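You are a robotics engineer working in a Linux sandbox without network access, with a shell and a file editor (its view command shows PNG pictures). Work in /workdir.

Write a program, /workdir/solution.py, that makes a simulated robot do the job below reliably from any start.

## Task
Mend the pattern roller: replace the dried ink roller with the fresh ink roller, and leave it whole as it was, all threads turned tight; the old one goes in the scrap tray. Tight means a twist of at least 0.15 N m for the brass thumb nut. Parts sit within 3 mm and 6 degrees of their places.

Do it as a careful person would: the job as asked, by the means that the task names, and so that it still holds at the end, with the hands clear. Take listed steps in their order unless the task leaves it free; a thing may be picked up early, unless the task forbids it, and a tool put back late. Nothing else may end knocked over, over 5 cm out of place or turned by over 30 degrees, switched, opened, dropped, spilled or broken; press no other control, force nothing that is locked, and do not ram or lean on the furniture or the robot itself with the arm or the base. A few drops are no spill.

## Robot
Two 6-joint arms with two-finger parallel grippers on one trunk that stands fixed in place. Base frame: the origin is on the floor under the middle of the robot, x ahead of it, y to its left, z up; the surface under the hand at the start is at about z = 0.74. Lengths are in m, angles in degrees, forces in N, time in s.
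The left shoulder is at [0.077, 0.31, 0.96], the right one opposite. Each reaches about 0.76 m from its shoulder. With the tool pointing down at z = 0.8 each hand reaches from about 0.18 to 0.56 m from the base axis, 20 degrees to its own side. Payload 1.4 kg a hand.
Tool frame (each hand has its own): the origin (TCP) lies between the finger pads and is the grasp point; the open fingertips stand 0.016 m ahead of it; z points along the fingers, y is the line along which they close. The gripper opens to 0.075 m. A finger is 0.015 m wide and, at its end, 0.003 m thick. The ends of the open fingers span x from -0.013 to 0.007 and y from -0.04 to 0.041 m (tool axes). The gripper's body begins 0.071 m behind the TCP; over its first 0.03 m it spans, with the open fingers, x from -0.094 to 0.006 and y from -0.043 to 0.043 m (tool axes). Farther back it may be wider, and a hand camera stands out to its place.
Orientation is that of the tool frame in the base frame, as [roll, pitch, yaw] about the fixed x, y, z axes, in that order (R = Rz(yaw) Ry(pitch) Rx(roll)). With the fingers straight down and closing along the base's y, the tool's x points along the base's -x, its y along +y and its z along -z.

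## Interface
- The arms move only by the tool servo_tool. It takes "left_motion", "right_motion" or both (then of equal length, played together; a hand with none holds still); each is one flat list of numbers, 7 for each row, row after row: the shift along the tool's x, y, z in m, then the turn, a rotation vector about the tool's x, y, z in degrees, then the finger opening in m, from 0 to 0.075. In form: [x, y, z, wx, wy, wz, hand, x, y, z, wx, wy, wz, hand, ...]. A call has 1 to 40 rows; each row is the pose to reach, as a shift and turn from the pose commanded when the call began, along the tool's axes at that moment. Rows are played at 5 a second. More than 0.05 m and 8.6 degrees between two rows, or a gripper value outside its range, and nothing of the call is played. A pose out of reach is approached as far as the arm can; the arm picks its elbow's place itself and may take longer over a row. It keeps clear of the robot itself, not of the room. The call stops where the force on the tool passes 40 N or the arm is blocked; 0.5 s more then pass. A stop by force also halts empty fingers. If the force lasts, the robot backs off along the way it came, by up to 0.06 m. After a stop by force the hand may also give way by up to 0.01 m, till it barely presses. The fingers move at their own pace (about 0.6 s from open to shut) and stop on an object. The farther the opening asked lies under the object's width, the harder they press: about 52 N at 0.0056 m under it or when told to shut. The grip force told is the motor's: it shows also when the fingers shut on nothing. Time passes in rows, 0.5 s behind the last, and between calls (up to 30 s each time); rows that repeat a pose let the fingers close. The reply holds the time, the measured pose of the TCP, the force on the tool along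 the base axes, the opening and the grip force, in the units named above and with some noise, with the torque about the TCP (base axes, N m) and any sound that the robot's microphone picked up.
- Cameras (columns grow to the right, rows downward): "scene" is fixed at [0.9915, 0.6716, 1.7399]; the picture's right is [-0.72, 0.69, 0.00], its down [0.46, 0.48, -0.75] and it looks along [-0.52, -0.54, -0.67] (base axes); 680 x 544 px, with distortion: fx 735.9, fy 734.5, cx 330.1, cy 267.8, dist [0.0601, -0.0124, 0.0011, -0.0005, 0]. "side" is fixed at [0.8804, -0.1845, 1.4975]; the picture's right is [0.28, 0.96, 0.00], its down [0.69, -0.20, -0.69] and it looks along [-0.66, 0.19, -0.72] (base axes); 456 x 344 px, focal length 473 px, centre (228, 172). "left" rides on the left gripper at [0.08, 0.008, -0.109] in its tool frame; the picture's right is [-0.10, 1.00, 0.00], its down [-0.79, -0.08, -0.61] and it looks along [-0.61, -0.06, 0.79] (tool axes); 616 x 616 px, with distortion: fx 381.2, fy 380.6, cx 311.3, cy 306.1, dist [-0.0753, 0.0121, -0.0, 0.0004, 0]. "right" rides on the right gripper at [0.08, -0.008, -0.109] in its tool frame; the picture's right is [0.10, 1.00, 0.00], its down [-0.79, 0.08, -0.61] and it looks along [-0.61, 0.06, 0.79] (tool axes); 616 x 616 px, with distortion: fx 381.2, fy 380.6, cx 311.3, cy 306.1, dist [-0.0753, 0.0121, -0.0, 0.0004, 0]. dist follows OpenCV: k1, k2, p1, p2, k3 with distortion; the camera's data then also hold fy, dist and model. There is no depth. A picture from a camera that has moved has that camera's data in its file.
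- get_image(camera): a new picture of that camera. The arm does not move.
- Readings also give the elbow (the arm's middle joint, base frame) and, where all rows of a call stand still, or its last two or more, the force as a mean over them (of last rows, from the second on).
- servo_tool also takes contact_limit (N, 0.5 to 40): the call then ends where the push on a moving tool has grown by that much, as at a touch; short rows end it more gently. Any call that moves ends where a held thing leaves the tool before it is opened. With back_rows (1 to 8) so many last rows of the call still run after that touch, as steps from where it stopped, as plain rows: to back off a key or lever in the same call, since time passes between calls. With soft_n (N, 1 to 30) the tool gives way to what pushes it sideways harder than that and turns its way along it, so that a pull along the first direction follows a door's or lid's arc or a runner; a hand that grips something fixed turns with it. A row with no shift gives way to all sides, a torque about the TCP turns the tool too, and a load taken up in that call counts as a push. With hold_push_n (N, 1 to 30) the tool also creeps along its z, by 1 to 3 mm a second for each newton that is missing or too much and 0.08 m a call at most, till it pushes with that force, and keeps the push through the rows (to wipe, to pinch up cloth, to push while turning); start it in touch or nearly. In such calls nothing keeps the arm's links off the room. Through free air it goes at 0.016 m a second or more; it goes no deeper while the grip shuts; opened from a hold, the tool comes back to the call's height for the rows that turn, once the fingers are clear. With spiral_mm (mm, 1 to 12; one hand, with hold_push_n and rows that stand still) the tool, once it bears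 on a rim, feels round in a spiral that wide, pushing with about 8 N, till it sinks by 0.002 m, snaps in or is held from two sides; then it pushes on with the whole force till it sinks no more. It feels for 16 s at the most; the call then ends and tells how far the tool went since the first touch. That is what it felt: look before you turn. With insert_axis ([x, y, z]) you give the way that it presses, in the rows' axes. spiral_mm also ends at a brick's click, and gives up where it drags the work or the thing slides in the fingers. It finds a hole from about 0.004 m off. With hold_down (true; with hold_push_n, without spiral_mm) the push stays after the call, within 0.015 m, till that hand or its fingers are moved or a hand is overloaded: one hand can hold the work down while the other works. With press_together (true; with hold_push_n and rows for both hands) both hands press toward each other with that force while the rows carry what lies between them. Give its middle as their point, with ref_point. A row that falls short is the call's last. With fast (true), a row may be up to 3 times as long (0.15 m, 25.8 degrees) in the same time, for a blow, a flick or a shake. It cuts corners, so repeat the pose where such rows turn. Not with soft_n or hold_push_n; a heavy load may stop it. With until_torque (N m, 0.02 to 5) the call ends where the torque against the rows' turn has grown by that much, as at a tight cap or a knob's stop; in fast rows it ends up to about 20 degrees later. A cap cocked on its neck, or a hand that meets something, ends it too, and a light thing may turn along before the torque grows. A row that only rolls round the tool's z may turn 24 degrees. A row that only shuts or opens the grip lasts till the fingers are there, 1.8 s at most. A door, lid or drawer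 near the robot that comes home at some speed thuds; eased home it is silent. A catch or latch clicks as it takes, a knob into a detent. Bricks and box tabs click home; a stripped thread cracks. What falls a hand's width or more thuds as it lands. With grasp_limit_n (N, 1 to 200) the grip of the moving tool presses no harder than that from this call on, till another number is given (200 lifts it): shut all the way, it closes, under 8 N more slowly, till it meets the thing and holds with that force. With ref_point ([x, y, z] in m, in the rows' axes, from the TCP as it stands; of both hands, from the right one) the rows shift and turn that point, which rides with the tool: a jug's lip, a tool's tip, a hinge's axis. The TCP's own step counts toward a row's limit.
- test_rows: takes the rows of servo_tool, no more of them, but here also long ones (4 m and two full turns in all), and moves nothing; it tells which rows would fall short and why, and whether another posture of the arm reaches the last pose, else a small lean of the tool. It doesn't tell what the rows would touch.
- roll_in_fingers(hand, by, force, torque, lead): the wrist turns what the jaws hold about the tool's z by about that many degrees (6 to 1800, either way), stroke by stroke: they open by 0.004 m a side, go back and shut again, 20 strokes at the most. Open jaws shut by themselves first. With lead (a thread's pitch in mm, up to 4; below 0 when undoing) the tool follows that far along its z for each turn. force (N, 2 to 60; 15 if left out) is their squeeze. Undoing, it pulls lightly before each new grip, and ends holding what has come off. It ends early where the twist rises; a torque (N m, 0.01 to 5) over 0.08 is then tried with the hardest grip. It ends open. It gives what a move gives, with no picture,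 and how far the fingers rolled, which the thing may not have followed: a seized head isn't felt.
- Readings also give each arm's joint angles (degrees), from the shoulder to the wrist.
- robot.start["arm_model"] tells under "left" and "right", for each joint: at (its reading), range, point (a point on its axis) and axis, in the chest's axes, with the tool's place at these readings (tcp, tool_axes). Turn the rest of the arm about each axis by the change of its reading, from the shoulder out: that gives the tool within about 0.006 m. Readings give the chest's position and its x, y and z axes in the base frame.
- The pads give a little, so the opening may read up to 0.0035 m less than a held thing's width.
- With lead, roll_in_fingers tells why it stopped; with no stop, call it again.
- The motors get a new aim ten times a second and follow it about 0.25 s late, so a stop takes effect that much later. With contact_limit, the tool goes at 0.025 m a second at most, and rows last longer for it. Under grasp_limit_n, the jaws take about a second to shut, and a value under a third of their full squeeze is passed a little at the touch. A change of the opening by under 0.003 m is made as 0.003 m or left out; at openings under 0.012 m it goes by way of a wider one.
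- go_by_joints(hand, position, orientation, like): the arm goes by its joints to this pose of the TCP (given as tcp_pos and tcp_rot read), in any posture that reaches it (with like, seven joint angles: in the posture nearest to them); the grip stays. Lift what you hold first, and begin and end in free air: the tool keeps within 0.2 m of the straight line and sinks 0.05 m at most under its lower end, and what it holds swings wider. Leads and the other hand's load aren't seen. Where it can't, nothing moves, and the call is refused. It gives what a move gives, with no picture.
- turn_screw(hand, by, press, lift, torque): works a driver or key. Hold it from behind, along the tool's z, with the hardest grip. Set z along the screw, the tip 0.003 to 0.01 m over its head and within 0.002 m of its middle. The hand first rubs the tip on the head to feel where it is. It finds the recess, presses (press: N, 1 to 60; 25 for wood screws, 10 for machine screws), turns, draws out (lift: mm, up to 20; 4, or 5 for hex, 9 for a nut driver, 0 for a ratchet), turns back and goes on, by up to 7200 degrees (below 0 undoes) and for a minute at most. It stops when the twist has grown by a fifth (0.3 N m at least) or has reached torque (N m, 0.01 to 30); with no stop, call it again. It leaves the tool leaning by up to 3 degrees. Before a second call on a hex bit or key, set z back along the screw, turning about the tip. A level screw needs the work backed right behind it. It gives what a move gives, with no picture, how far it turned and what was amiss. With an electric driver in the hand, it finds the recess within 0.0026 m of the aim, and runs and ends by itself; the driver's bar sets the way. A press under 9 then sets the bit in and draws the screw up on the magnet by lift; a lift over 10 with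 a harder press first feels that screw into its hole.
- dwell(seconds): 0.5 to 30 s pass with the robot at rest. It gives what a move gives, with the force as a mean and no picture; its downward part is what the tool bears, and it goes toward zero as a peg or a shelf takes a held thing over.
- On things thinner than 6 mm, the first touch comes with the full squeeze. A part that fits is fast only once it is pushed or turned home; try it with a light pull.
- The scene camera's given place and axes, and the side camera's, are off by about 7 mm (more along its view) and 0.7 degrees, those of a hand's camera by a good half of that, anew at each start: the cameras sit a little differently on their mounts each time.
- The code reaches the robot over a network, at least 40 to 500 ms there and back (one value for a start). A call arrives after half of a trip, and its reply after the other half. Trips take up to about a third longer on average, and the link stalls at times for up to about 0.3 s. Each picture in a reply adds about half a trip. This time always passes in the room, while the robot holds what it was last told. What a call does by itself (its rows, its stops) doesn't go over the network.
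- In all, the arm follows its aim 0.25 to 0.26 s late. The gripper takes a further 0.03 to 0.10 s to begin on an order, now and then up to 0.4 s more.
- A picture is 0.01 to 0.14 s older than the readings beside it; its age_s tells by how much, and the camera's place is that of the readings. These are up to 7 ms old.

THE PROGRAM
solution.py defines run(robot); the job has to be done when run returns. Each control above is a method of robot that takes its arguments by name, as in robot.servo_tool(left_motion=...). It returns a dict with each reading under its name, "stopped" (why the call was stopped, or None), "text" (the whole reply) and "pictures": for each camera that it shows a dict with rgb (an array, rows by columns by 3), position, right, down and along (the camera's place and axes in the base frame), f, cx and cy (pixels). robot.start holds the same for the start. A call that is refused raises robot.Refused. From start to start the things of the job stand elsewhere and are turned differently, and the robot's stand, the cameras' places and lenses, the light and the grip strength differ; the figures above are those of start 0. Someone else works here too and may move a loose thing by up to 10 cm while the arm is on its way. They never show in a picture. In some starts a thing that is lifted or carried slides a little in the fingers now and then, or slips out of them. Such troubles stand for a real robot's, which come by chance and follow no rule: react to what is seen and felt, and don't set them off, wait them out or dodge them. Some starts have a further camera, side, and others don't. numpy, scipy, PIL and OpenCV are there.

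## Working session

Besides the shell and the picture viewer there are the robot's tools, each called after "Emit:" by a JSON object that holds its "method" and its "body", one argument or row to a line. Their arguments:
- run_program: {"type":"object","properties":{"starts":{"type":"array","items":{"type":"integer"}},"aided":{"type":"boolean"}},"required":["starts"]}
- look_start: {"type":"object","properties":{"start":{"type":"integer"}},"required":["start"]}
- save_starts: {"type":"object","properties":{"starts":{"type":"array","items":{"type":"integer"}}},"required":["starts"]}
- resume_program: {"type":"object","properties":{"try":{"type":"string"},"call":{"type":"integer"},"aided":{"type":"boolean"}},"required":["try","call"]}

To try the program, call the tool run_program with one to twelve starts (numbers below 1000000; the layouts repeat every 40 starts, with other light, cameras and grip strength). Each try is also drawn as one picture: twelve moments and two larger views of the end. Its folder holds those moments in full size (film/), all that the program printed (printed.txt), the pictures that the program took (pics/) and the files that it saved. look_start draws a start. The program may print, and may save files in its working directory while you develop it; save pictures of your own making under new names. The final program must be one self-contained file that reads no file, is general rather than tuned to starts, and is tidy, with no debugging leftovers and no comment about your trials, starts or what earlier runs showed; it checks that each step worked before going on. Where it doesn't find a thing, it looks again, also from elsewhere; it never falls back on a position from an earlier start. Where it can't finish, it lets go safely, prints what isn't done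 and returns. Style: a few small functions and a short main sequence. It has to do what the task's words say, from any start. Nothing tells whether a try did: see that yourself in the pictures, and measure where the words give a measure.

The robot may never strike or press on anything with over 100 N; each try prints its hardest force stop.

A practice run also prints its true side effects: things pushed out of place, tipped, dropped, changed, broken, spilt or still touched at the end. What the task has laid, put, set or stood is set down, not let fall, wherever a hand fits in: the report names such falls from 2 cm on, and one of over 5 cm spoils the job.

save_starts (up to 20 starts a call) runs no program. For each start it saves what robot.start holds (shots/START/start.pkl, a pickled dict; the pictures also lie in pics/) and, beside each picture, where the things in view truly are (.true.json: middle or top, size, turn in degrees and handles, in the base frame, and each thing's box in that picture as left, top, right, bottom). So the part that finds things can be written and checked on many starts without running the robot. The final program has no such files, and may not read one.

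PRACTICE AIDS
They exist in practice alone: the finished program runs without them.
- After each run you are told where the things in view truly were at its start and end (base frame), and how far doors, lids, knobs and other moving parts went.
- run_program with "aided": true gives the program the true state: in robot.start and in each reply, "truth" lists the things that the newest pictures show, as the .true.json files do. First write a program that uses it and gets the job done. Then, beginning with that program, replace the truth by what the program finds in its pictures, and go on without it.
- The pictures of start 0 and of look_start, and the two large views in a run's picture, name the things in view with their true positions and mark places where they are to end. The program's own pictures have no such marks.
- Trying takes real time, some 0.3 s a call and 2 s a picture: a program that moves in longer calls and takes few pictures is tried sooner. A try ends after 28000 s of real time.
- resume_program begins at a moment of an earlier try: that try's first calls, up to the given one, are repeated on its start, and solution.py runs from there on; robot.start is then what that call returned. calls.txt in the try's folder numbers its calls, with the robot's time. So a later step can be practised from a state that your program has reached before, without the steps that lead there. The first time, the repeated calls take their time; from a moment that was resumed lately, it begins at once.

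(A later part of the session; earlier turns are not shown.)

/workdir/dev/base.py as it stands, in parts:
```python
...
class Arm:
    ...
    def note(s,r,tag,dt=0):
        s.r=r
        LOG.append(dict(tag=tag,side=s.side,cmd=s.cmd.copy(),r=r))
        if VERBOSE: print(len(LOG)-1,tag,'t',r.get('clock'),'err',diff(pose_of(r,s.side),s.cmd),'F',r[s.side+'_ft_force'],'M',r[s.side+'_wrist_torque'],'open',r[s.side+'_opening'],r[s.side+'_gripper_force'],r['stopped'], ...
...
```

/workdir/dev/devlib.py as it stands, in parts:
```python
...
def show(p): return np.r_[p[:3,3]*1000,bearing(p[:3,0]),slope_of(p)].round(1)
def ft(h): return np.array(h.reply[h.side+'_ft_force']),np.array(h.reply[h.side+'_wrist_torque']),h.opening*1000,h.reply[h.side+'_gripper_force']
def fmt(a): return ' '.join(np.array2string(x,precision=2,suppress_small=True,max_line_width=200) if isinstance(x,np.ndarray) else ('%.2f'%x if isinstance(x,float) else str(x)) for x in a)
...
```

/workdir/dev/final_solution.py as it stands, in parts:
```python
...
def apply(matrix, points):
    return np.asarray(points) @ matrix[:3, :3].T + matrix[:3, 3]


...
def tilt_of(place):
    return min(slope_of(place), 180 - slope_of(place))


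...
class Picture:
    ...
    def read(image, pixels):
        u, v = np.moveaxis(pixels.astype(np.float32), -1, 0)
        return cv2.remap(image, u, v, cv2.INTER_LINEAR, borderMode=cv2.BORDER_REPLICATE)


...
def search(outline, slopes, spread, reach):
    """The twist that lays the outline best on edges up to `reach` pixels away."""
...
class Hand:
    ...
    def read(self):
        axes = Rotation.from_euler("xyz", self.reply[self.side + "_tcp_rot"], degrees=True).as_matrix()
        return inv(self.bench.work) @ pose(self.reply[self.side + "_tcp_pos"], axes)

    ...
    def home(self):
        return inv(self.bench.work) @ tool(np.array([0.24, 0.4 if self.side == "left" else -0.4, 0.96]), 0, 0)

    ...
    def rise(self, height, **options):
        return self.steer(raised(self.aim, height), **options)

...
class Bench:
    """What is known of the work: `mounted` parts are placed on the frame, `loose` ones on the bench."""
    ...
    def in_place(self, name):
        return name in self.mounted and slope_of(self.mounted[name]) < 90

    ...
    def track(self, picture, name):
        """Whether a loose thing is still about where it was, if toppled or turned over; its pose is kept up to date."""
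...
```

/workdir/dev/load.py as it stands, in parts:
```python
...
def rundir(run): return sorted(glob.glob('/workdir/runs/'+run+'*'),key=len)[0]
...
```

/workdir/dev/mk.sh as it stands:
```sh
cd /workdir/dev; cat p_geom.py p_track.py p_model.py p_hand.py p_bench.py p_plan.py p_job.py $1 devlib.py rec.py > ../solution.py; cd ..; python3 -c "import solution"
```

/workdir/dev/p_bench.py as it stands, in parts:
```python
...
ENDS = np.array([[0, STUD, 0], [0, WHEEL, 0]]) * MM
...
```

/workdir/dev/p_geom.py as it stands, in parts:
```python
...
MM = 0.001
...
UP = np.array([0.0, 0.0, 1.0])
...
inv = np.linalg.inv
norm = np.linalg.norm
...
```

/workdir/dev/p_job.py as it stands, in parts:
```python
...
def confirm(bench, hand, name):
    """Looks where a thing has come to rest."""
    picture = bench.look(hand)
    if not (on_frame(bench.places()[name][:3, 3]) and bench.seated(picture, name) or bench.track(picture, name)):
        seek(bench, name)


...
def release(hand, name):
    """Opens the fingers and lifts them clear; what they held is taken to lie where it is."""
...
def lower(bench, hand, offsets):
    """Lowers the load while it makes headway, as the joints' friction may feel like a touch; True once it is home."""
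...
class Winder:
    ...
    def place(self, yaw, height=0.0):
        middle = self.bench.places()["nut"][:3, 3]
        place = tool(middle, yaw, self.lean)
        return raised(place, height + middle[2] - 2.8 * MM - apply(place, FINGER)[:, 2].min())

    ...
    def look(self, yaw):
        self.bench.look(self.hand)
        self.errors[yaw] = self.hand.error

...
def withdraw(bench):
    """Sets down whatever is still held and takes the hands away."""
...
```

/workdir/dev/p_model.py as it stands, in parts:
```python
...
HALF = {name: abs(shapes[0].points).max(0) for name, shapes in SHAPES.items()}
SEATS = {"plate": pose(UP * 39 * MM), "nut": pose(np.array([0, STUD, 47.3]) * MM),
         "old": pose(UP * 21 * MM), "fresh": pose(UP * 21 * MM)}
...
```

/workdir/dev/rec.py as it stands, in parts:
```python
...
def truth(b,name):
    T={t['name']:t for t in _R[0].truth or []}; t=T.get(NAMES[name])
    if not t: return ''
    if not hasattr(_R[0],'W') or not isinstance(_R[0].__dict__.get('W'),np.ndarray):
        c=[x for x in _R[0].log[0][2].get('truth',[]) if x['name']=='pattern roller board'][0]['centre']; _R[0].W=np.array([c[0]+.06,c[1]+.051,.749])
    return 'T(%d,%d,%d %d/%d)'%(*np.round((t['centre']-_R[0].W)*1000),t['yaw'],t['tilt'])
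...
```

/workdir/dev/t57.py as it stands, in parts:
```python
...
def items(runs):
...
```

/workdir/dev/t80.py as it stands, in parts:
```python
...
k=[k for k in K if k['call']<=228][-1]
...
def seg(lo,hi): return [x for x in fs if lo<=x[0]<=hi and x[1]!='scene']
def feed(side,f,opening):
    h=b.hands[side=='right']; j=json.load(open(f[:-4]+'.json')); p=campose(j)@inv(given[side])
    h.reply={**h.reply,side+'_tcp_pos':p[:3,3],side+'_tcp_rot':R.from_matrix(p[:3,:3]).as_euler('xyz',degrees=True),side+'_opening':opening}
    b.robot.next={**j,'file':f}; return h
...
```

View /workdir/v/m.png

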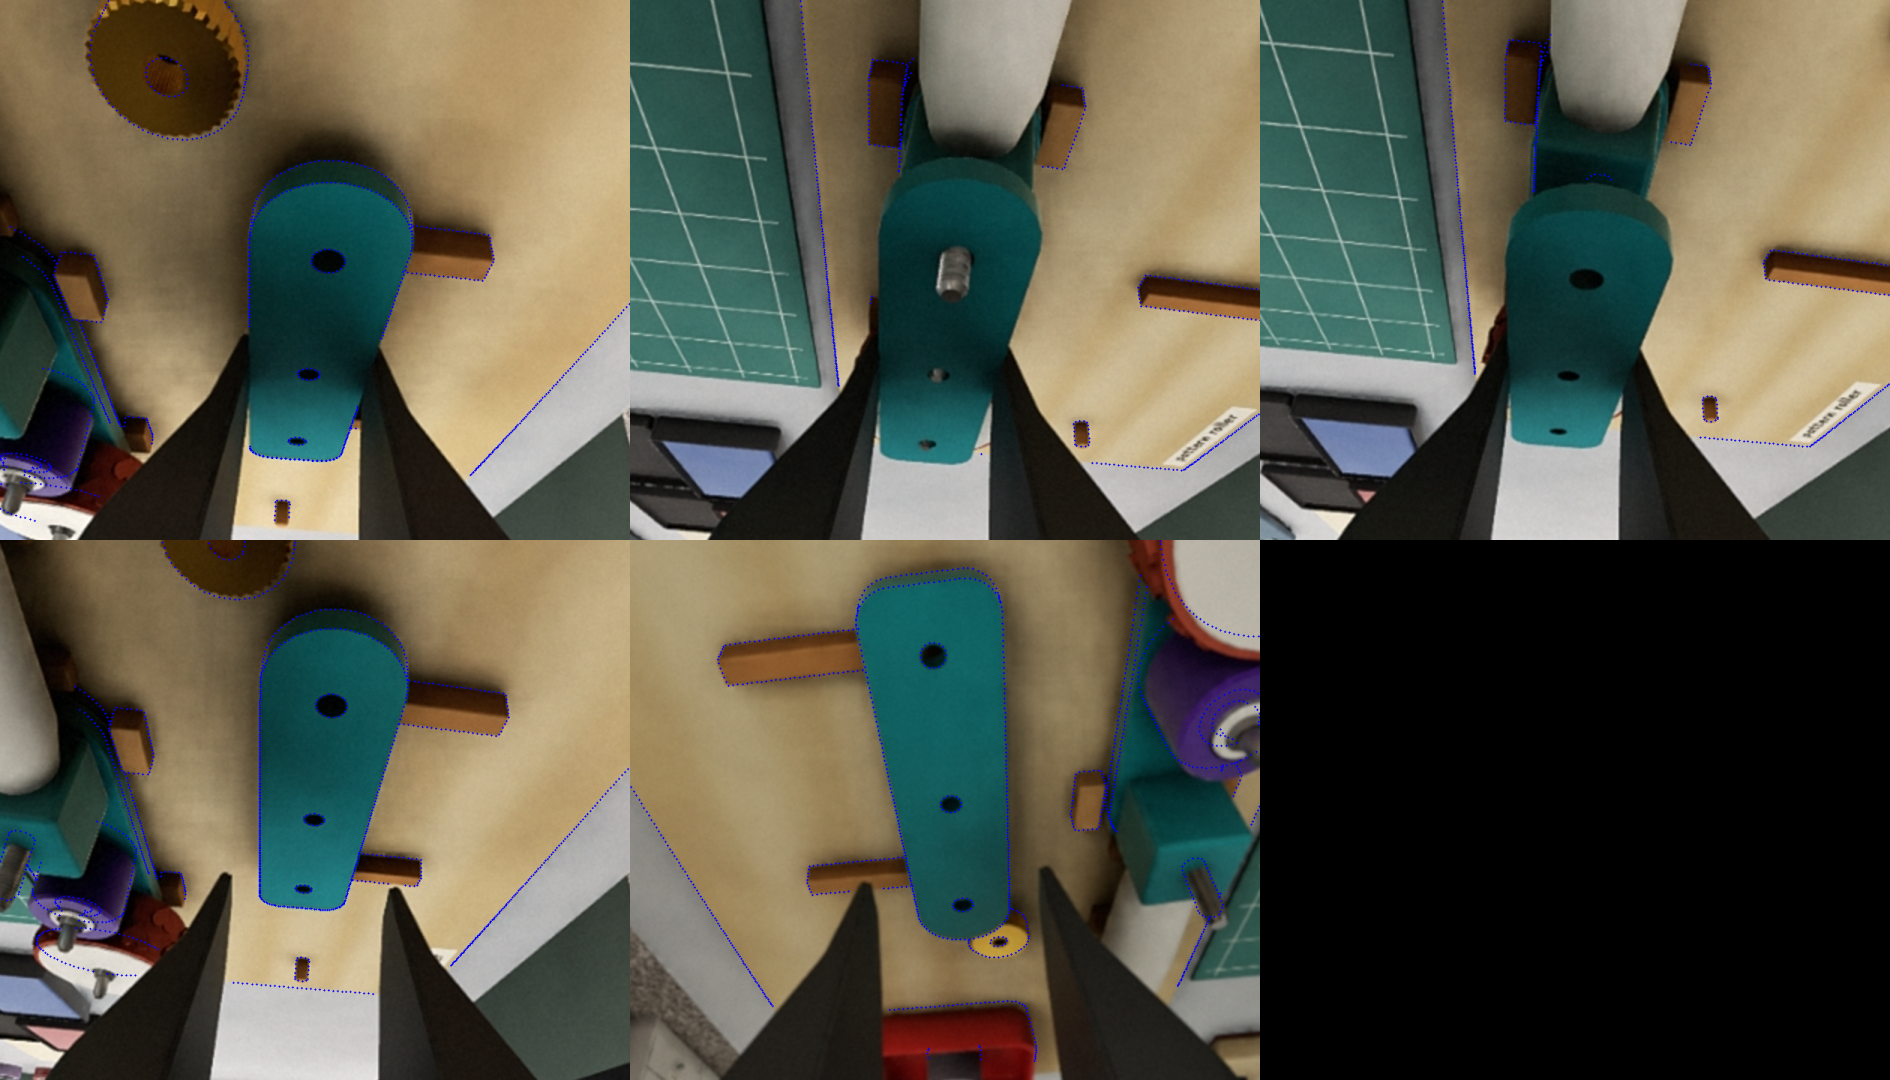

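```bash
cd /workdir; python3 - <<'EOF'
import glob,re
import numpy as np
n=0
for f in sorted(glob.glob('runs/0[123]*/notes.txt')):
    L=open(f).read().split('\n'); name=None
    for i,l in enumerate(L):
        m=re.search(r' plan (\w+)',l)
        if m: name=m.group(1)
        m=re.search(r'^ *(\d+).* lowered \[([^\]]*)\] \[([^\]]*)\]',l)
        if m and name=='plate':
            a,b=(np.array(m.group(k).split(),float) for k in (2,3)); n+=1
            if max(a[2],b[2])>1.5: print(f[5:-10],m.group(1),a.round(1),b.round(1),re.findall(r'T\([^)]*\)',l))
print(n)
EOF
sed -n '/^def lower/,/^def deliver/p' dev/p_job.py; cat dev/x_un.py | head -30
```

```text
011_start0 344 [ 2.1  4.1 23.7] [0.1 0.8 5.6] []
011_start0 357 [ 3.7  0.5 24.2] [-1.5 -0.6  6.2] []
011_start0 370 [ 0.9 -4.2 23.3] [-0.1 -0.5  9.4] []
011_start0 383 [-0.6 -5.9 24.2] [-2.1 -1.8  3.4] []
011_start0 396 [-2.2 -5.  25.2] [-2.9 -3.   1.2] []
011_start0 409 [-3.6 -6.  25.2] [1.7 1.6 4.9] []
012_start0 270 [-1.9  0.2 16.8 -0.5 -0.   0.2] [-1.7 -0.9 -1.4] ['T(-2,0,56 -89/0)', 'T(0,-47,26 -90/0)']
018_start61 288 [-0.4  0.7 16.8] [-0.6  0.7 16.5] ['T(0,-2,55 -90/0)', 'T(1,-48,26 -90/0)']
018_start61 295 [-0.3  0.5 12.6] [-0.3  0.5 12.2] ['T(0,-2,51 -90/0)', 'T(1,-48,26 -90/0)']
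018_start61 300 [-0.2  0.5  5.4] [-0.4  0.5  5.1] ['T(0,-2,44 -90/0)', 'T(1,-48,26 -90/0)']
018_start61 305 [-0.1  0.7  1.8] [-0.5  0.7  1.7] ['T(0,-2,40 -90/0)', 'T(1,-48,26 -90/0)']
024_start80 481 [-0.2  0.4 15.4] [-0.3 -0.2  5.7] ['T(0,-1,50 -89/6)', 'T(0,-47,26 -90/0)']
024_start80 483 [-0.3  0.2 10.1] [-0.2 -0.3  0.5] ['T(0,-1,45 -89/6)', 'T(0,-48,26 -90/0)']
024_start85 355 [ 0.2  1.  16.6] [-0.8 -0.3  2. ] ['T(3,-2,49 -85/10)', 'T(0,-49,26 -90/0)']
024_start85 357 [ 0.6  1.  16.6] [-0.5 -0.5  0.9] ['T(4,-2,48 -85/10)', 'T(0,-49,26 -90/0)']
024_start85 368 [-0.6  0.7 17. ] [-0.7 -0.3  3.6] ['T(3,-2,50 -86/9)', 'T(0,-49,26 -90/0)']
024_start85 370 [-0.1  0.9 16.4] [-0.4 -0.5  0.7] ['T(3,-2,48 -85/10)', 'T(0,-49,26 -90/0)']
024_start85 377 [ 0.5  0.5 16.8] [-0.  -0.4  4.5] ['T(4,-2,51 -85/8)', 'T(0,-49,26 -90/0)']
024_start85 379 [ 0.4  1.1 16.2] [-0.2 -0.3  0.8] ['T(4,-2,48 -85/10)', 'T(0,-49,26 -90/0)']
024_start85 388 [ 0.2  0.5 16. ] [ 0.4 -0.   6.4] ['T(4,-2,51 -86/7)', 'T(0,-49,26 -90/0)']
024_start85 390 [-0.3  1.  15.7] [-0.1 -0.3  0.8] ['T(4,-2,48 -86/10)', 'T(0,-49,26 -90/0)']
024_start85 395 [-0.4  0.9 15.6] [-0.1 -0.3  0.8] ['T(4,-2,48 -86/10)', 'T(0,-49,26 -90/0)']
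024_start85 397 [-0.1  1.  15.9] [-0.  -0.3  0.8] ['T(4,-2,48 -86/10)', 'T(0,-49,26 -90/0)']
024_start85 402 [-0.3  0.7 15.6] [-0.4 -0.3  2.5] ['T(4,-2,49 -86/9)', 'T(0,-49,26 -90/0)']
024_start85 404 [-0.2  0.9 15.6] [-0.2 -0.3  0.6] ['T(4,-2,48 -86/11)', 'T(0,-49,26 -90/0)']
024_start85 409 [-0.5  0.9 15.4] [-0.4 -0.1  2.4] ['T(4,-2,49 -86/9)', 'T(0,-49,26 -90/0)']
024_start85 411 [-0.4  1.  15.8] [-0.2 -0.3  0.6] ['T(4,-2,48 -86/11)', 'T(0,-49,26 -90/0)']
024_start85 416 [-0.6  0.9 15.5] [-0.4  0.2  4.3] ['T(4,-2,50 -86/8)', 'T(0,-49,26 -90/0)']
024_start85 418 [-0.7  1.1 15.5] [-0.1  0.4  3.6] ['T(4,-1,50 -86/8)', 'T(0,-49,26 -90/0)']
024_start85 423 [-0.1  0.7 15.6] [0.2 0.3 7.1] ['T(4,-2,52 -86/6)', 'T(0,-49,26 -90/0)']
024_start85 425 [-0.3  1.4 15.5] [0.4 1.  6.2] ['T(4,-1,51 -86/6)', 'T(0,-49,26 -90/0)']
024_start85 430 [ 1.3  0.4 16.1] [2.  0.1 9.1] ['T(6,-2,53 -86/5)', 'T(0,-49,26 -90/0)']
024_start85 432 [ 1.2  1.7 16.2] [2.6 1.3 7.3] ['T(6,-1,52 -87/6)', 'T(0,-49,26 -90/0)']
024_start85 437 [ 0.4  0.1 16.2] [ 1.  -0.2  8.4] ['T(5,-2,52 -86/5)', 'T(0,-49,26 -90/0)']
024_start85 439 [-0.3  1.4 16.4] [0.4 0.9 6.6] ['T(4,-1,51 -87/6)', 'T(0,-48,26 -90/0)']
024_start85 480 [ 1.6  1.1 17.1] [ 1.3  1.1 17.3] ['T(3,-1,56 -87/0)', 'T(0,-48,26 -90/0)']
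024_start85 482 [8.6 9.8 9.8] [ 6.   9.6 13.2] ['T(7,7,51 -88/6)', 'T(0,-48,26 -90/0)']
024_start85 484 [12.  17.4  7.6] [ 8.3 17.  14. ] ['T(10,15,50 -88/6)', 'T(0,-48,26 -90/0)']
024_start85 499 [ 0.8 -0.2  1.5] [-0.6 -0.2  0. ] ['T(1,-2,40 -90/1)', 'T(0,-48,26 -90/0)']
027_start1021 301 [ 1.5 -0.5 17.8] [ 1.7 -0.9  9. ] []
027_start1021 303 [ 1.4 -0.4 18. ] [ 1.6 -0.8  9.2] []
027_start1021 312 [-0.6  0.1 16.7] [-0.1  0.1 13.5] []
112
def lower(bench, hand, offsets):
    """Lowers the load while it makes headway, as the joints' friction may feel like a touch; True once it is home."""
    for count in range(4):
        before = offsets()[:, 2].max()
        hand.rise(-before - 6 * MM, speed=0.012, contact_limit=9 if count else 6)
        bench.look(hand)
        height = offsets()[:, 2].max()
        note('lowered',offsets()[0]*1000,offsets()[1]*1000,*ft(hand),truth(bench,hand.load),truth(bench,'frame'))  #D
        if norm(offsets()[:, :2], axis=1).max() > 2.6 * MM:
            return False
        if height < 1.2 * MM or tilt_of(hand.place @ hand.hold) > 6 or count and before - height < 1 * MM:
            break
    return height < 2 * MM


def slide_on(bench, name, plan):
    """Lines the load up with its pins by the hand's camera and lowers it onto them; False if it won't go."""
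    hand, lead = plan.hand, np.r_[SLANT * plan.put[:2, 0], ENTRY[name] + 3 * MM - PLACES[name][2, 3]]
    seat = true_seat(bench, carry(bench, plan, bench.frame @ PLACES[name], lead[2] + 11 * MM), name)
    holes = ENDS * (name == "plate") - UP * HALF[name][2]

    def miss():
        return gap(pose(lead) @ carrying(name, hand.hold, plan.put, bench.frame @ seat), hand.place)

    def offsets():
        return apply(hand.place @ hand.hold, holes) - apply(bench.frame @ seat, holes)

    aim, failures = shifted(hand.aim, miss()), 0
    for count in range(1, 21):
        step = gap(aim, hand.aim)
        if not bench.sure or failures == 4 or norm(step[:3]) > 40 * MM or norm(step[3:]) > 20 * DEG:
            break
        hand.swoop(aim)
        bench.look(hand)
        note('  align',mmdeg(miss()),norm((offsets() - lead)[:, :2], axis=1)*1000,truth(bench,hand.load))  #D
        aim = shifted(aim, miss() * max(1 / count, 0.4))
        if bench.sure and norm((offsets() - lead)[:, :2], axis=1).max() < (0.6 + 0.05 * count) * MM:
            if lower(bench, hand, offsets):
                return True
            shift = np.clip(lead[:2] - offsets()[:, :2].mean(0) / 2, -0.9 * MM, 0.9 * MM) - lead[:2]
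            lead[:2] += shift
            aim, failures = pose([*shift, 0]) @ aim, failures + 1
            hand.rise(lead[2] - offsets()[:, 2].min(), speed=0.02, rest=0)
    return False


def move(bench, name, plan, put):
    """Picks a thing, puts it and lets go; what won't go to its goal is put back."""
    origin = bench.places()[name]
    try:
        if pick(bench, name, plan):
            back = plan._replace(put=plan.hand.place, goal=origin)
            if not put(bench, name, plan):
                set_down(bench, name, back)
    except Slip:
        note('SLIP',name,truth(bench,name))  #D
        print(f"The {TITLES[name]} slipped out of the fingers.")
    release(plan.hand, name)
    confirm(bench, plan.hand, name)


def deliver(bench, name, goals, put, done):


# ---- development only: takes the nut off
def run(robot):
    bench = Bench(robot)
    try:
        begin(bench)
        set_aside(bench, "nut")
        print("done")
    except Trouble as trouble:
        print(f"The job is not done: {trouble}.")
```

```bash
cd /workdir/dev; python3 - <<'EOF'
s=open('p_job.py').read()
old="""        if height < 1.2 * MM or tilt_of(hand.place @ hand.hold) > 6 or count and before - height < 1 * MM:
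            break
"""
new="""        # A plate that has the stud in its hole levels out under the push; pulled back askew, it would bind.
        caught = tilt_of(hand.place @ hand.hold) > 6 and not (hand.load == "plate" and height < 15 * MM)
        if height < 1.2 * MM or caught or count and before - height < 1 * MM:
            break
"""
assert old in s
open('p_job.py','w').write(s.replace(old,new))
EOF
cat > t81.py <<'EOF'
from t80 import *
def dump(b,start,side,fn):
    pickle.dump(dict(start={**start,'pictures':{c:None for c in start['pictures']}},work=b.work,frame=b.frame,loose=b.loose,mounted=b.mounted,side=side,
      hands=[{k:v for k,v in x.__dict__.items() if k in('mount','error','checked','load','hold')} for x in b.hands]),open(fn,'wb'))
for n,side,f in seg(267,292):
    h=feed(side,f,0.0314 if 279<=n else 0.046); pic=b.look(h)
    if not h.load: b.track(pic,'plate')
    if n==279: h.load,h.hold='plate',inv(h.place)@b.loose.pop('plate')
dump(b,L[0][2],'right','/workdir/dev/jam.pkl'); print(show(h.place@h.hold))
L2=pickle.load(open(rundir('024_start80')+'/log.pkl','rb')); k=[k for k in pickle.load(open(rundir('024_start80')+'/kept.pkl','rb')) if k['call']==483][0]
b.work,b.frame,b.loose,b.mounted=k['work'],k['frame'],dict(k['loose']),dict(k['mounted'])
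for h,s in zip(b.hands,k['hands']): h.__dict__.update(s)
dump(b,L2[0][2],k['side'],'/workdir/dev/jam2.pkl'); print(k['side'],k['load'],L2[482][2]['stopped'])
EOF
python3 t81.py
cat > x_jam.py <<'EOF'


# ---- development only: goes on from a cocked plate
def run(robot):
    import pickle
    now = robot.dwell(seconds=0.5)
    states = [pickle.load(open('/workdir/dev/%s.pkl' % n, 'rb')) for n in ('jam', 'jam2')]
    def off(s):
        h = s['hands'][s['side'] == 'right']
        return norm((s['work'] @ h['checked'])[:3, 3] - now[s['side'] + '_tcp_pos'])
    s = min(states, key=off); print('state off', off(s))
    robot.start = {**s['start'], **{k: v for k, v in now.items() if k != 'pictures'}}
    bench = Bench(robot)
    bench.work, bench.frame, bench.loose, bench.mounted = s['work'], s['frame'], s['loose'], s['mounted']
    for hand, kept in zip(bench.hands, s['hands']): hand.__dict__.update(kept)
    hand = bench.hands[s['side'] == 'right']; hand.grip = 0
    holes = ENDS - UP * HALF['plate'][2]
    def offsets(): return apply(hand.place @ hand.hold, holes) - apply(bench.frame @ SEATS['plate'], holes)
    bench.look(hand); print('before', (offsets() * 1000).round(1).tolist())
    print('home', lower(bench, hand, offsets), (offsets() * 1000).round(1).tolist())
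    release(hand, 'plate'); confirm(bench, hand, 'plate'); print('seated', bench.in_place('plate'))
    withdraw(bench)
EOF
cd ..; sh dev/mk.sh x_jam.py; sed -n 288,294p runs/037_start4016/calls.txt
```

```text
[ 0.2 -0.1 45.6  0.9  7.2]
left plate stopped in row 10 (left hand): the force on the tool changed by as much as was asked; the commanded pose now lies on the row's line, as far along as the tool got
288 524.6 s get_image
289 525.0 s get_image
290 527.6 s servo_tool
291 533.0 s servo_tool
292 538.4 s servo_tool
293 538.5 s get_image
294 541.9 s servo_tool
```

Emit:
{"method": "resume_program", "body": {
  "try": "037_start4016",
  "call": 292,
  "aided": true
}}

```text
start 4016: the program crashed; ended at 547 s after 3 calls; force stops 0; side effects: none; picture: runs/039_start4016/film.png
truly, at the start (base frame, m): stamp wheel middle [0.42, 0.045, 0.77], turned -90.0 degrees; fresh ink roller middle [0.319, 0.073, 0.762], turned -90.0 degrees; side plate middle [0.42, -0.001, 0.788], turned -90.0 degrees; brass thumb nut middle [0.42, -0.043, 0.796], turned -90.0 degrees; dried ink roller middle [0.42, 0.001, 0.77], turned -90.0 degrees; roller scrap top [0.345, -0.215, 0.753], turned -90.0 degrees; roller frame middle [0.42, -0.047, 0.775], turned -90.0 degrees; pattern roller board middle [0.36, -0.05, 0.75], turned -90.0 degrees; scrap tray middle [0.345, -0.215, 0.761], turned -90.0 degrees; ink pad middle [0.57, 0.23, 0.748], turned -90.0 degrees; craft mat middle [0.57, -0.03, 0.741], turned -90.0 degrees; word stamp middle [0.52, -0.28, 0.777], turned -90.0 degrees; ink pad middle [0.57, 0.37, 0.748], turned -90.0 degrees
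truly, at the end (base frame, m): stamp wheel middle [0.423, 0.047, 0.778], turned -88.0 degrees; fresh ink roller middle [0.424, 0.003, 0.776], turned -92.0 degrees; side plate middle [0.333, -0.033, 0.76], turned -90.0 degrees; brass thumb nut middle [0.371, -0.108, 0.754], turned 114.0 degrees; dried ink roller middle [0.346, -0.214, 0.766], turned -89.0 degrees; roller scrap top [0.345, -0.215, 0.753], turned -90.0 degrees; pattern roller board middle [0.36, -0.05, 0.75], turned -90.0 degrees; roller frame middle [0.425, -0.045, 0.779], turned -89.0 degrees; scrap tray middle [0.345, -0.215, 0.761], turned -90.0 degrees; craft mat middle [0.57, -0.03, 0.741], turned -90.0 degrees; word stamp middle [0.52, -0.28, 0.777], turned -90.0 degrees; chipboard tag middle [0.494, -0.52, 0.8], turned -90.0 degrees; card offcut middle [0.6, -0.215, 0.741], turned -168.0 degrees; ink pad middle [0.57, 0.23, 0.748], turned -90.0 degrees; chipboard tag middle [0.516, -0.52, 0.8], turned -90.0 degrees; word stamp middle [0.52, -0.38, 0.777], turned -90.0 degrees
state off 0.13465905093977165
before [[-129.2, -38.1, 15.8], [-125.3, -38.2, 14.5]]
Traceback (most recent call last):
  File "solution.py", line 1678, in run
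    try: _run(r)
         ~~~~^^^
  File "solution.py", line 1639, in run
    print('home', lower(bench, hand, offsets), (offsets() * 1000).round(1).tolist())
                  ~~~~~^^^^^^^^^^^^^^^^^^^^^^
  File "solution.py", line 1335, in lower
    hand.rise(-before - 6 * MM, speed=0.012, contact_limit=9 if count else 6)
    ~~~~~~~~~^^^^^^^^^^^^^^^^^^^^^^^^^^^^^^^^^^^^^^^^^^^^^^^^^^^^^^^^^^^^^^^^
  File "solution.py", line 596, in rise
    return self.steer(raised(self.aim, height), **options)
           ~~~~~~~~~~^^^^^^^^^^^^^^^^^^^^^^^^^^^^^^^^^^^^^
  File "solution.py", line 590, in steer
    return all(self.play(aims[at:at + 40], **options) for at in range(0, len(aims), 40))
  File "solution.py", line 590, in <genexpr>
    return all(self.play(aims[at:at + 40], **options) for at in range(0, len(aims), 40))
               ~~~~~~~~~^^^^^^^^^^^^^^^^^^^^^^^^^^^^^
  File "solution.py", line 579, in play
    raise Slip
<run_path>.Slip
```

```bash
cd /workdir; cp runs/037_start4002/solution.py solution.py; cp runs/037_start4002/solution.py dev/validated_037.py; python3 - <<'EOF'
import glob,os
for run,want in (('037_start4016',(290,292,295,331)),):
    calls=[l.split() for l in open(f'runs/{run}/calls.txt')]
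    imgs=[c for c in calls if c[3]=='get_image']
    fs=sorted((os.path.basename(f) for f in glob.glob(f'runs/{run}/pics/*.png')),key=lambda f:int(f.split('_')[0]))[4:]
    print(len(imgs),len(fs))
    for c,f in zip(imgs,fs):
        if int(f.split('_')[0]) in want: print(f,c)
EOF
sed -n 480,485p runs/024_start80/calls.txt; diff dev/p_job.py dev/bak8/p_job.py
```

```text
390 390
290_right.png ['249', '469.0', 's', 'get_image']
292_right.png ['251', '472.3', 's', 'get_image']
295_right.png ['254', '477.7', 's', 'get_image']
331_right.png ['288', '524.6', 's', 'get_image']
480 1046.5 s servo_tool
481 1047.0 s get_image
482 1050.1 s servo_tool
483 1050.6 s get_image
484 1053.6 s servo_tool
485 1054.1 s get_image
280,282c280
<         # A plate that has the stud in its hole levels out under the push; pulled back askew, it would bind.
<         caught = tilt_of(hand.place @ hand.hold) > 6 and not (hand.load == "plate" and height < 15 * MM)
<         if height < 1.2 * MM or caught or count and before - height < 1 * MM:
---
>         if height < 1.2 * MM or tilt_of(hand.place @ hand.hold) > 6 or count and before - height < 1 * MM:
```

```bash
cd /workdir; sh dev/mk.sh x_jam.py
```

```text
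(no output)
```

Emit:
{"method": "resume_program", "body": {
  "try": "037_start4016",
  "call": 251,
  "aided": true
}}

```text
start 4016: the program ran to its end; ended at 490 s after 12 calls; force stops 0; side effects: none; picture: runs/040_start4016/film.png
truly, at the start (base frame, m): stamp wheel middle [0.42, 0.045, 0.77], turned -90.0 degrees; fresh ink roller middle [0.319, 0.073, 0.762], turned -90.0 degrees; side plate middle [0.42, -0.001, 0.788], turned -90.0 degrees; brass thumb nut middle [0.42, -0.043, 0.796], turned -90.0 degrees; dried ink roller middle [0.42, 0.001, 0.77], turned -90.0 degrees; roller scrap top [0.345, -0.215, 0.753], turned -90.0 degrees; roller frame middle [0.42, -0.047, 0.775], turned -90.0 degrees; pattern roller board middle [0.36, -0.05, 0.75], turned -90.0 degrees; scrap tray middle [0.345, -0.215, 0.761], turned -90.0 degrees; ink pad middle [0.57, 0.23, 0.748], turned -90.0 degrees; craft mat middle [0.57, -0.03, 0.741], turned -90.0 degrees; word stamp middle [0.52, -0.28, 0.777], turned -90.0 degrees; ink pad middle [0.57, 0.37, 0.748], turned -90.0 degrees
truly, at the end (base frame, m): stamp wheel middle [0.42, 0.045, 0.77], turned -89.0 degrees; fresh ink roller middle [0.42, 0.001, 0.77], turned -89.0 degrees; side plate middle [0.42, -0.001, 0.794], turned -89.0 degrees; brass thumb nut middle [0.371, -0.108, 0.754], turned 114.0 degrees; dried ink roller middle [0.346, -0.214, 0.766], turned -89.0 degrees; roller scrap top [0.345, -0.215, 0.753], turned -90.0 degrees; scrap tray middle [0.345, -0.215, 0.761], turned -90.0 degrees; chipboard tag middle [0.494, -0.52, 0.8], turned -90.0 degrees; chipboard tag middle [0.516, -0.52, 0.8], turned -90.0 degrees; word stamp middle [0.52, -0.38, 0.777],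 turned -90.0 degrees; glitter jar middle [0.37, 0.66, 0.768], turned -80.0 degrees; chipboard tag middle [0.538, -0.52, 0.8], turned -90.0 degrees; word stamp middle [0.52, -0.28, 0.777], turned -90.0 degrees; glue bottle middle [0.45, 0.65, 0.8], turned -110.0 degrees; tag rack middle [0.53, -0.52, 0.759], turned -90.0 degrees; note card middle [0.517, 0.52, 0.741], turned -90.0 degrees
state off 0.0009638825730083097
before [[0.3, -0.7, 11.8], [-0.0, -1.3, 1.0]]
home False [[0.3, -0.5, 11.4], [0.0, -1.1, 0.9]]
seated False
```

Emit:
{"method": "resume_program", "body": {
  "try": "024_start80",
  "call": 483,
  "aided": true
}}

```text
start 80: the program ran to its end; ended at 1070 s after 9 calls; force stops 0; side effects: none; picture: runs/041_start80/film.png
truly, at the start (base frame, m): stamp wheel middle [0.47, 0.045, 0.77], turned -90.0 degrees; fresh ink roller middle [0.47, 0.123, 0.762], turned -54.0 degrees; side plate middle [0.47, -0.001, 0.788], turned -90.0 degrees; brass thumb nut middle [0.47, -0.043, 0.796], turned -90.0 degrees; dried ink roller middle [0.47, 0.001, 0.77], turned -90.0 degrees; roller scrap top [0.395, -0.215, 0.753], turned -90.0 degrees; scrap tray middle [0.395, -0.215, 0.761], turned -90.0 degrees; pattern roller board middle [0.41, -0.05, 0.75], turned -90.0 degrees; roller frame middle [0.47, -0.047, 0.775], turned -90.0 degrees; glitter jar middle [0.42, 0.66, 0.768], turned -80.0 degrees; glue bottle middle [0.5, 0.65, 0.8], turned -110.0 degrees; note card middle [0.567, 0.52, 0.741], turned -90.0 degrees; word stamp middle [0.57, -0.28, 0.777], turned -90.0 degrees; ink pad middle [0.62, 0.37, 0.748], turned -90.0 degrees; craft mat middle [0.62, -0.03, 0.741], turned -90.0 degrees; word stamp middle [0.57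, -0.38, 0.777], turned -90.0 degrees
truly, at the end (base frame, m): stamp wheel middle [0.47, 0.045, 0.77], turned -90.0 degrees; fresh ink roller middle [0.47, 0.002, 0.77], turned -53.0 degrees; side plate middle [0.471, -0.001, 0.788], turned -89.0 degrees; brass thumb nut middle [0.419, -0.109, 0.754], turned 16.0 degrees; dried ink roller middle [0.396, -0.213, 0.766], turned -90.0 degrees; roller scrap top [0.395, -0.215, 0.753], turned -90.0 degrees; scrap tray middle [0.395, -0.215, 0.761], turned -90.0 degrees; chipboard tag middle [0.544, -0.52, 0.8], turned -90.0 degrees; chipboard tag middle [0.566, -0.52, 0.8], turned -90.0 degrees; word stamp middle [0.57, -0.38, 0.777], turned -90.0 degrees; chipboard tag middle [0.588, -0.52, 0.8], turned -90.0 degrees; word stamp middle [0.57, -0.28, 0.777], turned -90.0 degrees; tag rack middle [0.58, -0.52, 0.759], turned -90.0 degrees; chipboard tag middle [0.615, -0.52, 0.8], turned -90.0 degrees; pattern roller board middle [0.41, -0.05, 0.75], turned -90.0 degrees
truly, parts that move: tag punch lever turns from 0 (shut) to 26 (open) degrees: -0 at the start, -0 to -0 on the way, -0 at the end
state off 0.00017320508075697083
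before [[-0.3, 0.2, 10.0], [-0.2, -0.3, 0.4]]
home True [[-0.0, -0.0, -0.0], [0.0, -0.0, 0.1]]
seated True
```

```bash
cd /workdir; cut -c1-220 runs/040_start4016/notes.txt; cut -c1-220 runs/041_start80/notes.txt | grep lowered; python3 - <<'EOF'
import pickle
for n,kw,r in pickle.load(open('runs/040_start4016/log.pkl','rb'))[1:8]:
    print(n,kw.get('contact_limit'),r.get('right_tcp_pos'),r.get('right_ft_force'),str(r.get('stopped'))[:80])
EOF
```

```text
  2 473s    load plate 0.90 0.90 416 [-0.   -0.01 -0.01 -0.05 -0.06  0.03] tilt 6.99
  2 473s    fit 1.02 0.92 594
  2 473s look right [-7.66  0.14 -0.79  0.02 -1.2  -2.35] pinch [ 0.28 -1.59 46.83] frame [0.06 0.41 0.66]
  3 475s    short ["stopped in row 5 (right hand): the force on the tool changed by as much as was asked; the commanded pose now lies on the row's line, as far along as t"] [-1.7 -1.6 -0.3] [ 0.07 -0.01  0.  ] 31.40 30.6
  4 475s    load plate 0.90 0.90 414 [-0.02  0.    0.04 -0.05 -0.03  0.01] tilt 6.82
  4 475s    fit 1.01 0.91 590
  4 475s look right [-8.13  0.61 -0.76  0.04 -1.23 -2.33] pinch [ 0.24 -1.59 46.66] frame [0.02 0.47 0.59]
  4 475s lowered [ 0.38 -0.71 11.46] [-0.04 -1.34  0.97] [-1.7 -1.6 -0.3] [ 0.07 -0.01  0.  ] 31.40 30.60 T(0,-2,45 -89/7) T(1,-49,26 -90/0)
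  5 477s    short ["stopped in row 6 (right hand): the force on the tool changed by as much as was asked; the commanded pose now lies on the row's line, as far along as t"] [-1.7 -1.4  0.1] [0.17 0.04 0.04] 31.40 31.50
  6 477s    load plate 0.90 0.90 415 [ 0.02  0.   -0.01  0.02 -0.06 -0.01] tilt 6.74
  6 477s    fit 1.01 0.90 567
  6 477s look right [-7.32  0.19 -0.67 -0.02 -1.18 -2.38] pinch [ 0.32 -1.53 46.55] frame [0.09 0.32 0.67]
  6 477s lowered [ 0.33 -0.52 11.36] [ 0.02 -1.14  0.87] [-1.7 -1.4  0.1] [0.17 0.04 0.04] 31.40 31.50 T(0,-2,45 -89/7) T(1,-49,26 -90/0)
  9 481s    fit 1.49 0.90 607
  9 481s look right [-7.28  0.29 -1.69 -0.04 -1.13 -2.4 ] pinch [ 0.82 -0.85 78.23] frame [0.24 0.14 0.98]
  9 481s    seated plate 0.50 [ 0.41 -0.1  -0.26 -0.82  0.16  0.45] z 38.74 T(0,-2,45 -89/7) T(1,-49,26 -90/0)
  9 481s    track plate 0.88 [ 0.7 -3.3 48.4  2.3 10.4] T(0,-2,45 -89/7)
 12 489s real time 34.35
  4 1055s lowered [-0.02 -0.04 -0.05] [ 0.01 -0.04  0.11] [-3.3  1.9 -0.5] [-0.04  0.01 -0.04] 31.40 30.50 T(1,-2,39 -89/0) T(1,-48,26 -90/0)
dwell None [0.4212, -0.003, 0.8055] [1.5, 0.6, 2.2] None
get_image None None None None
servo_tool 6 [0.4216, -0.0035, 0.8053] [-1.7, -1.6, -0.3] stopped in row 5 (right hand): the force on the tool changed by as much as was a
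get_image None None None None
servo_tool 9 [0.4209, -0.003, 0.8051] [-1.7, -1.4, 0.1] stopped in row 6 (right hand): the force on the tool changed by as much as was a
get_image None None None None
servo_tool None [0.4224, -0.0023, 0.805] [-2.1, -2.3, 0.1] None
```

```bash
cd /workdir; python3 - <<'EOF'
s=open('dev/x_jam.py').read()
s=s[:s.index("    print('home'")]
open('dev/x_jam_head.py','w').write(s)
s+='''    for limit in (14, 20, 27):
        hand.rise(-offsets()[:, 2].max() - 6 * MM, speed=0.012, contact_limit=limit)
        bench.look(hand); print(limit, (offsets() * 1000).round(1).tolist(), fmt(ft(hand)), hand.reply['stopped'] is not None)
        if offsets()[:, 2].max() < 1.5 * MM: break
    release(hand, 'plate'); confirm(bench, hand, 'plate'); print('seated', bench.in_place('plate'))
    withdraw(bench)
'''
open('dev/x_jam2.py','w').write(s)
EOF
sh dev/mk.sh x_jam2.py
```

```text
(no output)
```

Emit:
{"method": "resume_program", "body": {
  "try": "037_start4016",
  "call": 251,
  "aided": true
}}

```text
start 4016: the program ran to its end; ended at 492 s after 12 calls; force stops 0; side effects: none; picture: runs/042_start4016/film.png
truly, at the start (base frame, m): stamp wheel middle [0.42, 0.045, 0.77], turned -90.0 degrees; fresh ink roller middle [0.319, 0.073, 0.762], turned -90.0 degrees; side plate middle [0.42, -0.001, 0.788], turned -90.0 degrees; brass thumb nut middle [0.42, -0.043, 0.796], turned -90.0 degrees; dried ink roller middle [0.42, 0.001, 0.77], turned -90.0 degrees; roller scrap top [0.345, -0.215, 0.753], turned -90.0 degrees; roller frame middle [0.42, -0.047, 0.775], turned -90.0 degrees; pattern roller board middle [0.36, -0.05, 0.75], turned -90.0 degrees; scrap tray middle [0.345, -0.215, 0.761], turned -90.0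 degrees; ink pad middle [0.57, 0.23, 0.748], turned -90.0 degrees; craft mat middle [0.57, -0.03, 0.741], turned -90.0 degrees; word stamp middle [0.52, -0.28, 0.777], turned -90.0 degrees; ink pad middle [0.57, 0.37, 0.748], turned -90.0 degrees
truly, at the end (base frame, m): stamp wheel middle [0.42, 0.045, 0.77], turned -89.0 degrees; fresh ink roller middle [0.42, 0.001, 0.77], turned -88.0 degrees; side plate middle [0.421, -0.001, 0.788], turned -89.0 degrees; brass thumb nut middle [0.371, -0.108, 0.754], turned 114.0 degrees; dried ink roller middle [0.346, -0.214, 0.766], turned -89.0 degrees; roller scrap top [0.345, -0.215, 0.753], turned -90.0 degrees; scrap tray middle [0.345, -0.215, 0.761], turned -90.0 degrees; chipboard tag middle [0.494, -0.52, 0.8], turned -90.0 degrees; chipboard tag middle [0.516, -0.52, 0.8], turned -90.0 degrees; word stamp middle [0.52, -0.38, 0.777], turned -90.0 degrees; glitter jar middle [0.37, 0.66, 0.768], turned -80.0 degrees; chipboard tag middle [0.538, -0.52, 0.8], turned -90.0 degrees; word stamp middle [0.52, -0.28, 0.777], turned -90.0 degrees; glue bottle middle [0.45, 0.65, 0.8], turned -110.0 degrees; tag rack middle [0.53, -0.52, 0.759], turned -90.0 degrees; note card middle [0.517, 0.52, 0.741], turned -90.0 degrees
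state off 0.0009678848473401285
before [[0.4, -0.6, 11.8], [-0.0, -1.3, 1.1]]
14 [[0.3, -0.8, 11.1], [0.0, -1.4, 0.8]] [ 1.  -0.2  1.3] [0.16 0.   0.01] 31.40 31.20 True
20 [[0.7, -0.4, 0.2], [0.3, -0.4, 0.1]] [-3.4 -3.  14.9] [ 0.04 -0.07  0.01] 31.40 31.60 False
seated True
```

```bash
cd /workdir/dev; cp bak8/p_job.py p_job.py; python3 - <<'EOF'
s=open('p_job.py').read()
a=s.index("def lower(bench"); b=s.index("def slide_on")
new='''def lower(bench, hand, offsets):
    """Lowers the load while it makes headway, as the joints' friction may feel like a touch; True once it is home.

    A plate that is cocked with the stud in its hole is pushed firmly: pulled back, it would take the frame along.
    """
    push = 6
    for count in range(5):
        before = offsets()[:, 2].max()
        hand.rise(-before - 6 * MM, speed=0.012, contact_limit=push)
        bench.look(hand)
        at_stud, at_wheel = offsets()[:, 2]
        height, cocked = max(at_stud, at_wheel), at_wheel + 4 * MM < at_stud < 15 * MM
        note('lowered',offsets()[0]*1000,offsets()[1]*1000,*ft(hand),truth(bench,hand.load),truth(bench,'frame'))  #D
        if norm(offsets()[:, :2], axis=1).max() > 2.6 * MM:
            return False
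        caught = tilt_of(hand.place @ hand.hold) > 6 or count and before - height < 1 * MM
        if height < 1.2 * MM or caught and not cocked:
            break
        push = 22 if cocked else 9
    return height < 2 * MM


'''
open('p_job.py','w').write(s[:a]+new+s[b:])
EOF
cd ..; sh dev/mk.sh x_jam.py
```

```text
(no output)
```

Emit:
{"method": "resume_program", "body": {
  "try": "037_start4016",
  "call": 251
}}

```text
start 4016: the program ran to its end; ended at 492 s after 12 calls; force stops 0; side effects: none; picture: runs/043_start4016/film.png
truly, at the start (base frame, m): stamp wheel middle [0.42, 0.045, 0.77], turned -90.0 degrees; fresh ink roller middle [0.319, 0.073, 0.762], turned -90.0 degrees; side plate middle [0.42, -0.001, 0.788], turned -90.0 degrees; brass thumb nut middle [0.42, -0.043, 0.796], turned -90.0 degrees; dried ink roller middle [0.42, 0.001, 0.77], turned -90.0 degrees; roller scrap top [0.345, -0.215, 0.753], turned -90.0 degrees; roller frame middle [0.42, -0.047, 0.775], turned -90.0 degrees; pattern roller board middle [0.36, -0.05, 0.75], turned -90.0 degrees; scrap tray middle [0.345, -0.215, 0.761], turned -90.0 degrees; ink pad middle [0.57, 0.23, 0.748], turned -90.0 degrees; craft mat middle [0.57, -0.03, 0.741], turned -90.0 degrees; word stamp middle [0.52, -0.28, 0.777], turned -90.0 degrees; ink pad middle [0.57, 0.37, 0.748], turned -90.0 degrees
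truly, at the end (base frame, m): stamp wheel middle [0.42, 0.045, 0.77], turned -89.0 degrees; fresh ink roller middle [0.42, 0.001, 0.77], turned -89.0 degrees; side plate middle [0.421, -0.001, 0.788], turned -89.0 degrees; brass thumb nut middle [0.371, -0.108, 0.754], turned 114.0 degrees; dried ink roller middle [0.346, -0.214, 0.766], turned -89.0 degrees; roller scrap top [0.345, -0.215, 0.753], turned -90.0 degrees; scrap tray middle [0.345, -0.215, 0.761], turned -90.0 degrees; chipboard tag middle [0.494, -0.52, 0.8], turned -90.0 degrees; chipboard tag middle [0.516, -0.52, 0.8], turned -90.0 degrees; word stamp middle [0.52, -0.38, 0.777], turned -90.0 degrees; glitter jar middle [0.37, 0.66, 0.768], turned -80.0 degrees; chipboard tag middle [0.538, -0.52, 0.8], turned -90.0 degrees; word stamp middle [0.52, -0.28, 0.777], turned -90.0 degrees; glue bottle middle [0.45, 0.65, 0.8], turned -110.0 degrees; tag rack middle [0.53, -0.52, 0.759], turned -90.0 degrees; note card middle [0.517, 0.52, 0.741], turned -90.0 degrees
state off 0.0009678848473401285
before [[0.4, -0.6, 11.8], [-0.0, -1.3, 1.1]]
home True [[0.5, -0.2, 0.1], [0.0, -0.2, 0.1]]
seated True
```

Emit:
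{"method": "resume_program", "body": {
  "try": "024_start80",
  "call": 483
}}

```text
start 80: the program ran to its end; ended at 1070 s after 9 calls; force stops 0; side effects: none; picture: runs/044_start80/film.png
truly, at the start (base frame, m): stamp wheel middle [0.47, 0.045, 0.77], turned -90.0 degrees; fresh ink roller middle [0.47, 0.123, 0.762], turned -54.0 degrees; side plate middle [0.47, -0.001, 0.788], turned -90.0 degrees; brass thumb nut middle [0.47, -0.043, 0.796], turned -90.0 degrees; dried ink roller middle [0.47, 0.001, 0.77], turned -90.0 degrees; roller scrap top [0.395, -0.215, 0.753], turned -90.0 degrees; scrap tray middle [0.395, -0.215, 0.761], turned -90.0 degrees; pattern roller board middle [0.41, -0.05, 0.75], turned -90.0 degrees; roller frame middle [0.47, -0.047, 0.775], turned -90.0 degrees; glitter jar middle [0.42, 0.66, 0.768], turned -80.0 degrees; glue bottle middle [0.5, 0.65, 0.8], turned -110.0 degrees; note card middle [0.567, 0.52, 0.741], turned -90.0 degrees; word stamp middle [0.57, -0.28, 0.777], turned -90.0 degrees; ink pad middle [0.62, 0.37, 0.748], turned -90.0 degrees; craft mat middle [0.62, -0.03, 0.741], turned -90.0 degrees; word stamp middle [0.57, -0.38, 0.777], turned -90.0 degrees
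truly, at the end (base frame, m): stamp wheel middle [0.47, 0.045, 0.77], turned -90.0 degrees; fresh ink roller middle [0.47, 0.002, 0.77], turned -53.0 degrees; side plate middle [0.471, -0.001, 0.788], turned -89.0 degrees; brass thumb nut middle [0.419, -0.109, 0.754], turned 16.0 degrees; dried ink roller middle [0.396, -0.213, 0.766], turned -90.0 degrees; roller scrap top [0.395, -0.215, 0.753], turned -90.0 degrees; scrap tray middle [0.395, -0.215, 0.761], turned -90.0 degrees; chipboard tag middle [0.544, -0.52, 0.8], turned -90.0 degrees; chipboard tag middle [0.566, -0.52, 0.8], turned -90.0 degrees; word stamp middle [0.57, -0.38, 0.777], turned -90.0 degrees; chipboard tag middle [0.588, -0.52, 0.8], turned -90.0 degrees; word stamp middle [0.57, -0.28, 0.777], turned -90.0 degrees; tag rack middle [0.58, -0.52, 0.759], turned -90.0 degrees; chipboard tag middle [0.615, -0.52, 0.8], turned -90.0 degrees; pattern roller board middle [0.41, -0.05, 0.75], turned -90.0 degrees
state off 0.0002828427124746811
before [[-0.3, 0.2, 10.0], [-0.2, -0.3, 0.4]]
home True [[0.0, -0.2, -0.0], [-0.0, -0.2, 0.1]]
seated True
```

```bash
cd /workdir/dev; mkdir -p bak9; cp p_*.py bak9/; python3 final.py; cp final_solution.py ../solution.py; cd ..; python3 -c "import solution"; diff solution.py dev/validated_037.py; grep -cE "truth|open\(|pickle|note\(|#D|imwrite" solution.py
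```

```text
once: ['run']
undefined: {'trouble'}
long: []
1599 lines
unused in rim {'eye', 'place'}
1315,1320c1315,1316
<     """Lowers the load while it makes headway, as the joints' friction may feel like a touch; True once it is home.
< 
<     A plate that is cocked with the stud in its hole is pushed firmly: pulled back, it would take the frame along.
<     """
<     push = 6
<     for count in range(5):
---
>     """Lowers the load while it makes headway, as the joints' friction may feel like a touch; True once it is home."""
>     for count in range(4):
1322c1318
<         hand.rise(-before - 6 * MM, speed=0.012, contact_limit=push)
---
>         hand.rise(-before - 6 * MM, speed=0.012, contact_limit=9 if count else 6)
1324,1325c1320
<         at_stud, at_wheel = offsets()[:, 2]
<         height, cocked = max(at_stud, at_wheel), at_wheel + 4 * MM < at_stud < 15 * MM
---
>         height = offsets()[:, 2].max()
1328,1329c1323
<         caught = tilt_of(hand.place @ hand.hold) > 6 or count and before - height < 1 * MM
<         if height < 1.2 * MM or caught and not cocked:
---
>         if height < 1.2 * MM or tilt_of(hand.place @ hand.hold) > 6 or count and before - height < 1 * MM:
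1331d1324
<         push = 22 if cocked else 9
0
```

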